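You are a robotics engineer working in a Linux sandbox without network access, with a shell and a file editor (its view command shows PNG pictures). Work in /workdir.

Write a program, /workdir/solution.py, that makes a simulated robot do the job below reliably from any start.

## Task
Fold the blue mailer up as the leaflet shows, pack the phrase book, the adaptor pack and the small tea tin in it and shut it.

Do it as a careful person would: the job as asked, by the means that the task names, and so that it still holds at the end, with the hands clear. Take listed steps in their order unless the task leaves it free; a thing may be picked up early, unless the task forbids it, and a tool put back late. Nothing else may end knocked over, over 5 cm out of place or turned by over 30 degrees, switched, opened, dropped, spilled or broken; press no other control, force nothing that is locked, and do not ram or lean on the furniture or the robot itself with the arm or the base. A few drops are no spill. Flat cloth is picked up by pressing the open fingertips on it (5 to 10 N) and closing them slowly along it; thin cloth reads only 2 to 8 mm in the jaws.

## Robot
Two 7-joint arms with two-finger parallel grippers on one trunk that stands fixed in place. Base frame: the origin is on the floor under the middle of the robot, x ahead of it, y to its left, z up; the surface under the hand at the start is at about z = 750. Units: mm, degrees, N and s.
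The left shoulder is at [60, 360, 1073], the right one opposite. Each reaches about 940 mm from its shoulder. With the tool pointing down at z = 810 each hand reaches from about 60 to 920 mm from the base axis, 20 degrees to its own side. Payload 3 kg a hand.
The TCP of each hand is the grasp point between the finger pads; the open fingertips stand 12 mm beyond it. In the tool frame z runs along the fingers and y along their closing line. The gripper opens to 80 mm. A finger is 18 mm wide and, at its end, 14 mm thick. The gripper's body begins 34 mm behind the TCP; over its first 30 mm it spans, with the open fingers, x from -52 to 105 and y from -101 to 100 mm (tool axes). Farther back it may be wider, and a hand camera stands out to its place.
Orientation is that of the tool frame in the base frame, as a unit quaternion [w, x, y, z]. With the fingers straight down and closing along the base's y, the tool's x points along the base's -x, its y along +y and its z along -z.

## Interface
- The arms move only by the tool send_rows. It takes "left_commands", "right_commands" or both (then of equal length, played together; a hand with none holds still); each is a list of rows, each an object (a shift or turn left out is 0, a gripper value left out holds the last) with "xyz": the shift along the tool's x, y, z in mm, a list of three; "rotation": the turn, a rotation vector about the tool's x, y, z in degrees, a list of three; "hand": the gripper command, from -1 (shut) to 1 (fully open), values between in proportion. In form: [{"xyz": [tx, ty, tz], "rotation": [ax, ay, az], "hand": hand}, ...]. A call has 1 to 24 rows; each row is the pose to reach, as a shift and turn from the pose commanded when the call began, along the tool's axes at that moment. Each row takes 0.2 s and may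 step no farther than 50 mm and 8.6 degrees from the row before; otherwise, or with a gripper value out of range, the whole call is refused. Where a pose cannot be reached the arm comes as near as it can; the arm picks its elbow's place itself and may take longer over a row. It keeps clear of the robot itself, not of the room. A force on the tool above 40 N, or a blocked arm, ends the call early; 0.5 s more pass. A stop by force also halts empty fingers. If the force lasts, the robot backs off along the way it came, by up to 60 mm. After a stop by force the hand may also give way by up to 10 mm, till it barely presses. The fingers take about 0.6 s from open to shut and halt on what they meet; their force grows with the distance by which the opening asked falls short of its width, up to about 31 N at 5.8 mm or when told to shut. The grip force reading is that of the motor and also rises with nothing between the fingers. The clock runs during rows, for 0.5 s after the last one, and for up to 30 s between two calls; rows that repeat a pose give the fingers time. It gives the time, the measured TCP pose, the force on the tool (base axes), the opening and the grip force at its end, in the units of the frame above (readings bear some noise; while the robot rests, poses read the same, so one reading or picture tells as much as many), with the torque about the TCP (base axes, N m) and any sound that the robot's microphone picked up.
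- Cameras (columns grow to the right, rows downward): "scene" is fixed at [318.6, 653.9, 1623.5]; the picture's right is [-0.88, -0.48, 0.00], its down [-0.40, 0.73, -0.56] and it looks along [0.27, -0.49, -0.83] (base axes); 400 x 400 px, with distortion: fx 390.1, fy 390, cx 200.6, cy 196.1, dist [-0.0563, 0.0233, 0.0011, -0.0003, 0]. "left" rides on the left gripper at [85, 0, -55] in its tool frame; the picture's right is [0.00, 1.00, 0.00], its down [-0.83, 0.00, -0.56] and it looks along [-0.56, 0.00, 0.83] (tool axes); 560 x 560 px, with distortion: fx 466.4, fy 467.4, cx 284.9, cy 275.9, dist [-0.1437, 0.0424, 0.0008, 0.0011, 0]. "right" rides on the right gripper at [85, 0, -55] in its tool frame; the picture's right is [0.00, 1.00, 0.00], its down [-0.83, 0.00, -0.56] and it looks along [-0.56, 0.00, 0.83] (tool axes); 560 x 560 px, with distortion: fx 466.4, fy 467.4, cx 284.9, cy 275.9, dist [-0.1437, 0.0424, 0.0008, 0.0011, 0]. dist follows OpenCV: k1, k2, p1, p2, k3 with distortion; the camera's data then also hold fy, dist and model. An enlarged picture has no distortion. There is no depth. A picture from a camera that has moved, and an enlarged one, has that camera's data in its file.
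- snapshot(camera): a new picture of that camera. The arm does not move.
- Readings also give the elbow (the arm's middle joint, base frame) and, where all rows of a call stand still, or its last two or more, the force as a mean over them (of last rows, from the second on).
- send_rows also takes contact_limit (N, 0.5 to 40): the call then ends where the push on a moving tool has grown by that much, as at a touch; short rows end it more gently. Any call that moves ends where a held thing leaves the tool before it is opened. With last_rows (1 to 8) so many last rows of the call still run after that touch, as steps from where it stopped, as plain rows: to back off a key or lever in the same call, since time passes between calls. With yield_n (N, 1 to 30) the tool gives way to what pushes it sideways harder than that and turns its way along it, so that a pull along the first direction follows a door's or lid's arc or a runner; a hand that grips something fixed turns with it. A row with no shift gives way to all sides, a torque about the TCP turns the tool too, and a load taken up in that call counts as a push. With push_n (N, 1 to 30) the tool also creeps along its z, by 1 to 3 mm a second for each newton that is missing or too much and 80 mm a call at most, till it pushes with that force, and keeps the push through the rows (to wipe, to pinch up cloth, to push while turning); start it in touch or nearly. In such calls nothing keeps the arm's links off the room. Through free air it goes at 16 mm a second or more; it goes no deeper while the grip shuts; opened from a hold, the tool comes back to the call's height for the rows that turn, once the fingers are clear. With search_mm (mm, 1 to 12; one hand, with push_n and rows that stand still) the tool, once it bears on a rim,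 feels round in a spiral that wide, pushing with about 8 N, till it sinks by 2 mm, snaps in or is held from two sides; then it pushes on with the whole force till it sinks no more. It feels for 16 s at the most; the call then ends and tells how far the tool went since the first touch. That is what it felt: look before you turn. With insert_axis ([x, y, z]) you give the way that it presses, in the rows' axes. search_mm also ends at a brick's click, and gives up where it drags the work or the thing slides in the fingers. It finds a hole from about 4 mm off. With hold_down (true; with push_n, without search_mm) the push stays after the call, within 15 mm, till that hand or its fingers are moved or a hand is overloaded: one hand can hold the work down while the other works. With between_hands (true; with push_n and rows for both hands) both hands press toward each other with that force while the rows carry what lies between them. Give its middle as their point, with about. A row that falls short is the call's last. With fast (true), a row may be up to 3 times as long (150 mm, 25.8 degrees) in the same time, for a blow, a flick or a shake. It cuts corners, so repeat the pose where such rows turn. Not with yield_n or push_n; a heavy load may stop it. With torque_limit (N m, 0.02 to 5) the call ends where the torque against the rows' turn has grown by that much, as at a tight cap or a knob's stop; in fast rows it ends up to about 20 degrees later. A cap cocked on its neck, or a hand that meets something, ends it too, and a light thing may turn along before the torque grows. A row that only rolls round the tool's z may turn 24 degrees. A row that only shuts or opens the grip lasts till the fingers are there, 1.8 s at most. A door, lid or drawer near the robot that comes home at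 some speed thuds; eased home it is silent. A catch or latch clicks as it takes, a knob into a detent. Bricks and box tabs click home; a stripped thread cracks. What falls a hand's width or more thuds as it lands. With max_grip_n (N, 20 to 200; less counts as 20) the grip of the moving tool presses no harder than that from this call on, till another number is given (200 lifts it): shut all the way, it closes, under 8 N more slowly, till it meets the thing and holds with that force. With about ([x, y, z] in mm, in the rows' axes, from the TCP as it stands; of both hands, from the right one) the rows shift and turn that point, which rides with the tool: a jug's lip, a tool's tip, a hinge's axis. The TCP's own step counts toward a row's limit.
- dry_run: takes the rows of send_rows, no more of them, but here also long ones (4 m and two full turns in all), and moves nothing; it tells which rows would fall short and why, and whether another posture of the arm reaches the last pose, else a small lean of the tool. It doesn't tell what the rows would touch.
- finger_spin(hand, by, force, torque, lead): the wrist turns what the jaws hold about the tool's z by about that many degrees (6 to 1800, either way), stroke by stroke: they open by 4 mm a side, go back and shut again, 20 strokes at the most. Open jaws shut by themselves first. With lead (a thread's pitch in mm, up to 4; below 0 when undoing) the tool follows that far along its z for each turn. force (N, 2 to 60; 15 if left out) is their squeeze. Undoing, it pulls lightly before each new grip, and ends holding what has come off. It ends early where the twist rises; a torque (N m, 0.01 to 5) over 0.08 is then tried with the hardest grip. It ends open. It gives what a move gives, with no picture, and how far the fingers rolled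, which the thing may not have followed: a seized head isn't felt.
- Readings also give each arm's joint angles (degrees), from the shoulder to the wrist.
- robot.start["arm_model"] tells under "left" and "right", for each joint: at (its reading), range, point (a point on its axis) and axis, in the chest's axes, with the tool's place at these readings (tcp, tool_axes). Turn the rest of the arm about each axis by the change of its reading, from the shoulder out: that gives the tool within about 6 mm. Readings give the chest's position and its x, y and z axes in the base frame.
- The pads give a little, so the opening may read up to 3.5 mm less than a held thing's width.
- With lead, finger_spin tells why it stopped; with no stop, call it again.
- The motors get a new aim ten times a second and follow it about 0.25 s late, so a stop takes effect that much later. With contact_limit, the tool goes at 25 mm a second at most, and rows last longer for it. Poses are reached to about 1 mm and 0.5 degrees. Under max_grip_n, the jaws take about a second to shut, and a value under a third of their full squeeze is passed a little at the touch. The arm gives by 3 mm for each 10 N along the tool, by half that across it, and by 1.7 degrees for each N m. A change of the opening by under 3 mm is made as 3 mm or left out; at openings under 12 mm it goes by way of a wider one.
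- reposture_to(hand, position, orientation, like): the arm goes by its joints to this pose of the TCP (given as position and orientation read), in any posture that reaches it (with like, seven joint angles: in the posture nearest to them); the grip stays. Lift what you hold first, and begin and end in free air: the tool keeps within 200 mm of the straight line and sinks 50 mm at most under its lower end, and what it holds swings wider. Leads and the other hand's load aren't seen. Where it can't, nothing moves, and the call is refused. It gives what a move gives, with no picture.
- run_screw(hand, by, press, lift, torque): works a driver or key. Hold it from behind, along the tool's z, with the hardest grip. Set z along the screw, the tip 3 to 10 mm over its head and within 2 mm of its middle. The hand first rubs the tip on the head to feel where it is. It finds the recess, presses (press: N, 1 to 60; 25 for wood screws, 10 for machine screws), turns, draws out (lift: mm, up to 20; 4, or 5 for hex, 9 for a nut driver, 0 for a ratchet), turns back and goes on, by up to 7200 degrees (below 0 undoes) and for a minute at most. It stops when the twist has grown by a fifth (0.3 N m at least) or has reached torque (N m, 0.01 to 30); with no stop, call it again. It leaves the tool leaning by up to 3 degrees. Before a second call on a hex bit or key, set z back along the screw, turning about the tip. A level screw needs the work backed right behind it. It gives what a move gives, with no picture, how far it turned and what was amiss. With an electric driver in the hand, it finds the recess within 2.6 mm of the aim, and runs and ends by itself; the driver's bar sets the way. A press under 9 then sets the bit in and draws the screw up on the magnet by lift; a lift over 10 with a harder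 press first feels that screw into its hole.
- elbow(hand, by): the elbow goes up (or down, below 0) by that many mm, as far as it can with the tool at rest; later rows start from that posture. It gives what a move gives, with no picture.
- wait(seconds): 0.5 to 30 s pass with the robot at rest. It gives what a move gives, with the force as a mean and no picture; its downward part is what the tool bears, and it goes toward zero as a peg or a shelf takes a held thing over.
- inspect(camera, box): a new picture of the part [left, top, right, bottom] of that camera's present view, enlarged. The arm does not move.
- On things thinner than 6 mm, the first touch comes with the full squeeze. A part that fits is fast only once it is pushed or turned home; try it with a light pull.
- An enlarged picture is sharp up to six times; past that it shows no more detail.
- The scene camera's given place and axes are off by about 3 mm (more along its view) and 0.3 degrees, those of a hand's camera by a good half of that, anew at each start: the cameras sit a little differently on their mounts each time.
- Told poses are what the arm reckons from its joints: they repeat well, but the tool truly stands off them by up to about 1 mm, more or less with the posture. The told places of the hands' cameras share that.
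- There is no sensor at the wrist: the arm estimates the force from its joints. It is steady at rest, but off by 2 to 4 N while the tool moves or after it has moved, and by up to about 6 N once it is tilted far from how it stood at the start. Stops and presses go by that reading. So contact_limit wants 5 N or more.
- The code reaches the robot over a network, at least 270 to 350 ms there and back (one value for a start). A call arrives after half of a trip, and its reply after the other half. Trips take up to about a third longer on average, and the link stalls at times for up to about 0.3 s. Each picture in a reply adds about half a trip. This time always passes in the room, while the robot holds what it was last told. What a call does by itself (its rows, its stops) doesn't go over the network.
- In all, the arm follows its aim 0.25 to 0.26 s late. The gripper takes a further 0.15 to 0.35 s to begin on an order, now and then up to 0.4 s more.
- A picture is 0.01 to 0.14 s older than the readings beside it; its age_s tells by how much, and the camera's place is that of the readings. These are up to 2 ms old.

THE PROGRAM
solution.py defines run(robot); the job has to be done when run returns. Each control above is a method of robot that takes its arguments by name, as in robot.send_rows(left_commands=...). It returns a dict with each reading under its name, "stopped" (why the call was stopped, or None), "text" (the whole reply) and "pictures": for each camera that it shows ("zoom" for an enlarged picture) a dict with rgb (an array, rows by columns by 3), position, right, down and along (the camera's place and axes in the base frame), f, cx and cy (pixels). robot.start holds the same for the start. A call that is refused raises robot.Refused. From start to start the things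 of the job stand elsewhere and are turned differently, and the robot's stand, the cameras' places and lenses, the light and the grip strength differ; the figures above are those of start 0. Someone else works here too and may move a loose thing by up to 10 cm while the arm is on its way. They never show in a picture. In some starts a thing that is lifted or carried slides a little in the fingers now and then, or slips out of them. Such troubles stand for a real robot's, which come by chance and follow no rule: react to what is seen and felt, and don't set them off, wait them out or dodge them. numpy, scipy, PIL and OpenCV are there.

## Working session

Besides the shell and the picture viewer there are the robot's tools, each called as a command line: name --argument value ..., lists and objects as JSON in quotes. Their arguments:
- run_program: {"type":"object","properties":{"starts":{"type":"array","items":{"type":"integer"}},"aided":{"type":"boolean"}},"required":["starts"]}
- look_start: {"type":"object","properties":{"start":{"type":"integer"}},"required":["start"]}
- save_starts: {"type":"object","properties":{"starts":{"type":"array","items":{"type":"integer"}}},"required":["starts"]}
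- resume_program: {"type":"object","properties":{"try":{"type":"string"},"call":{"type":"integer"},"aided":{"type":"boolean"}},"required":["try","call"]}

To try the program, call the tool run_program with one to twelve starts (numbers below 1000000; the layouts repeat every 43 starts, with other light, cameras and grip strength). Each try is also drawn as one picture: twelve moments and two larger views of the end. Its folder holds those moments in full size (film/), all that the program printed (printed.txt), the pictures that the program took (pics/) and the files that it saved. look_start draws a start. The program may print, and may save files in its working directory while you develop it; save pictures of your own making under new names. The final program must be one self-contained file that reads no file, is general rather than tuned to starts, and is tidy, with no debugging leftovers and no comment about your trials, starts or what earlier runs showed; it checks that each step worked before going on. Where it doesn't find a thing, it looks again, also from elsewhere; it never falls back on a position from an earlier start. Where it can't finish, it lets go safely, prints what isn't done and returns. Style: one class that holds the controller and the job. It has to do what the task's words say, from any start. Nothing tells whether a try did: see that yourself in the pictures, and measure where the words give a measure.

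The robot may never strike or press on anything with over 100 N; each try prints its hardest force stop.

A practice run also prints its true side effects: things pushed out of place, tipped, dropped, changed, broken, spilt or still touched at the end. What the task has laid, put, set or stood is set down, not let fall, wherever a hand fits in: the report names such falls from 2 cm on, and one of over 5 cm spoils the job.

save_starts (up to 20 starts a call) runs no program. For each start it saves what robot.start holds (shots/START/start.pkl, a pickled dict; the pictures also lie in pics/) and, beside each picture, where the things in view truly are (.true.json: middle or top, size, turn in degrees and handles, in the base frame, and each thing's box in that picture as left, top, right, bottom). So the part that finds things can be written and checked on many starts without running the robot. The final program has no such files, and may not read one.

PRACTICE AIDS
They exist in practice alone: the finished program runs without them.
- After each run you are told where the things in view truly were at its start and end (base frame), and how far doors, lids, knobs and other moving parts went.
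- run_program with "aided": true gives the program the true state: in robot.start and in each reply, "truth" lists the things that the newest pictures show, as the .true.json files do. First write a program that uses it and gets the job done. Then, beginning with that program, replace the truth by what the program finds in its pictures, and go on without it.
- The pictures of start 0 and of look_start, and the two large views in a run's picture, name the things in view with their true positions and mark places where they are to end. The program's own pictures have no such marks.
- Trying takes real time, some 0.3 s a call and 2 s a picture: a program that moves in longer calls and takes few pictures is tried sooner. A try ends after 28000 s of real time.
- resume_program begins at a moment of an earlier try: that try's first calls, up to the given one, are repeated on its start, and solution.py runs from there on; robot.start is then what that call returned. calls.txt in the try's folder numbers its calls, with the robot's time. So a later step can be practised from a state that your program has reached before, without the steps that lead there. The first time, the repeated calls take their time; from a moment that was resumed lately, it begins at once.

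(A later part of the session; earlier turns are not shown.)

View /workdir/tmp/end099.png

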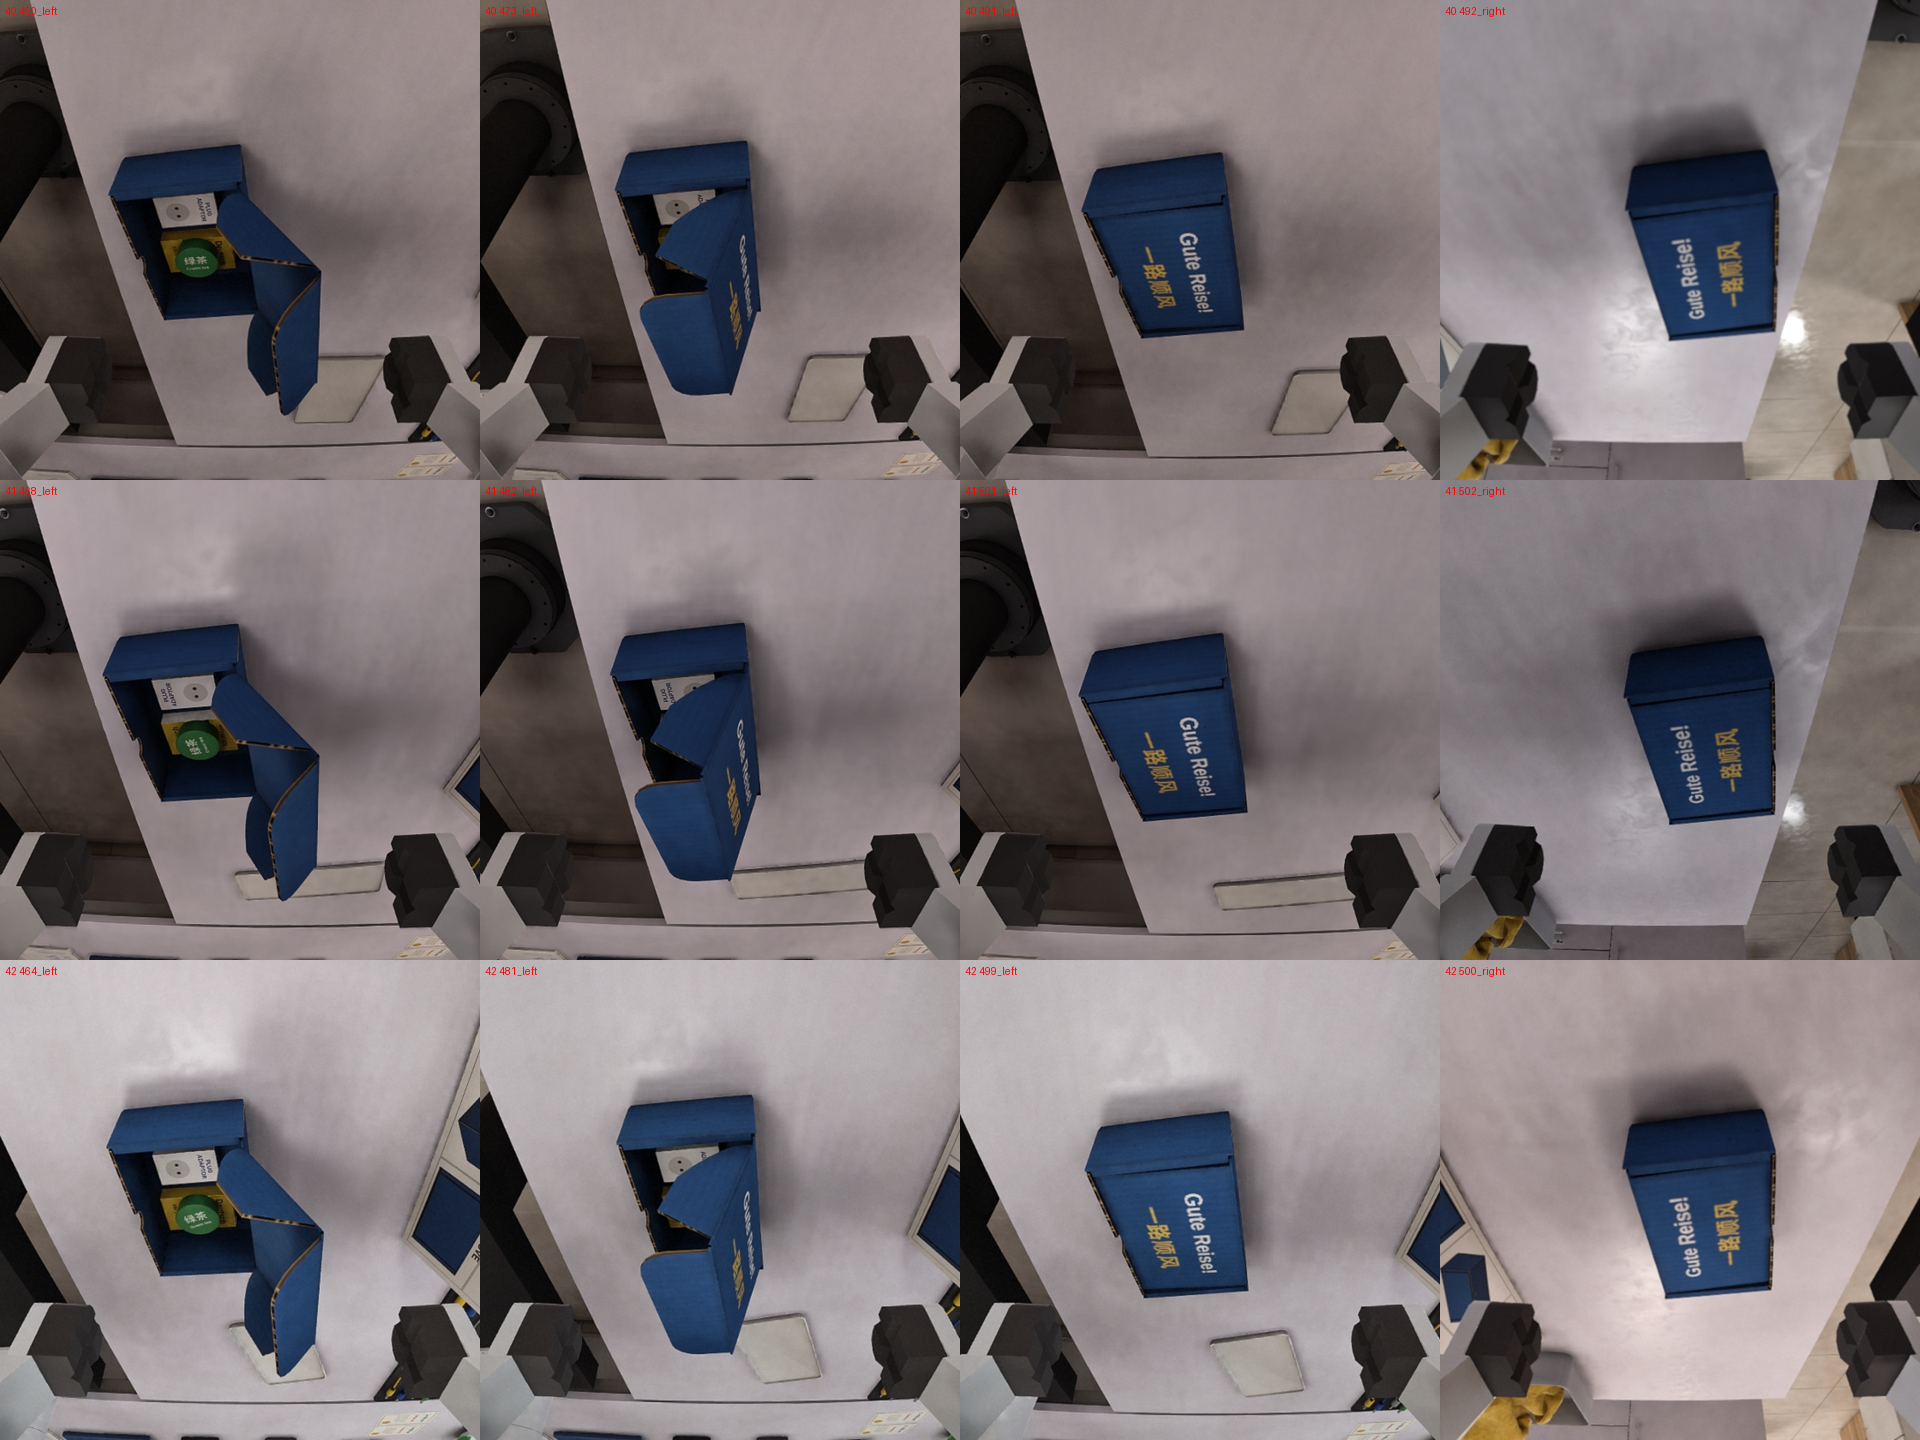

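View /workdir/tmp/slip41.png

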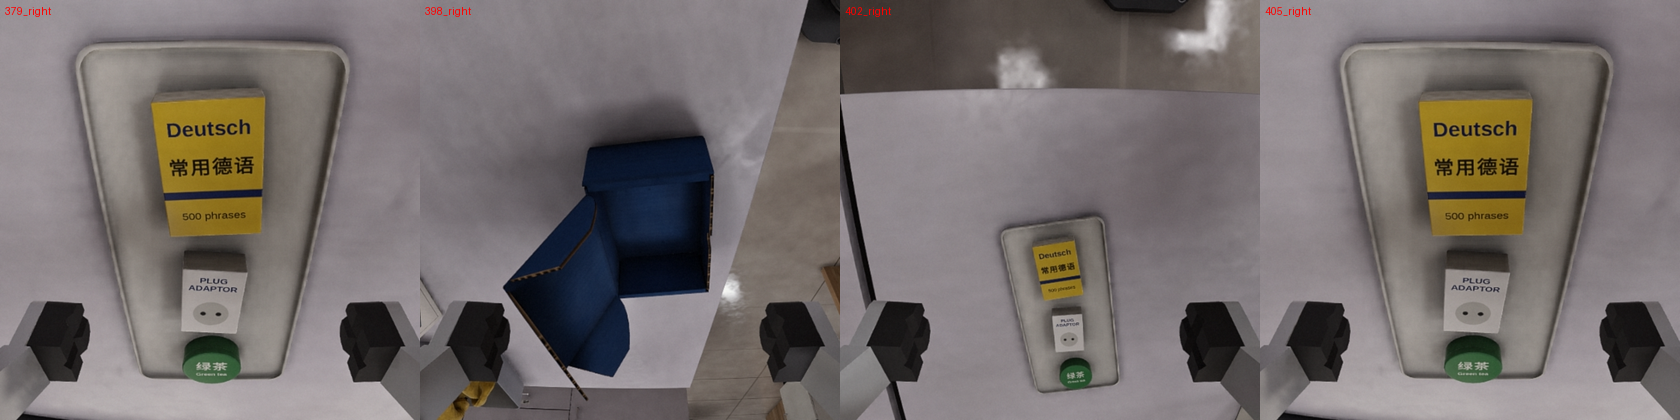

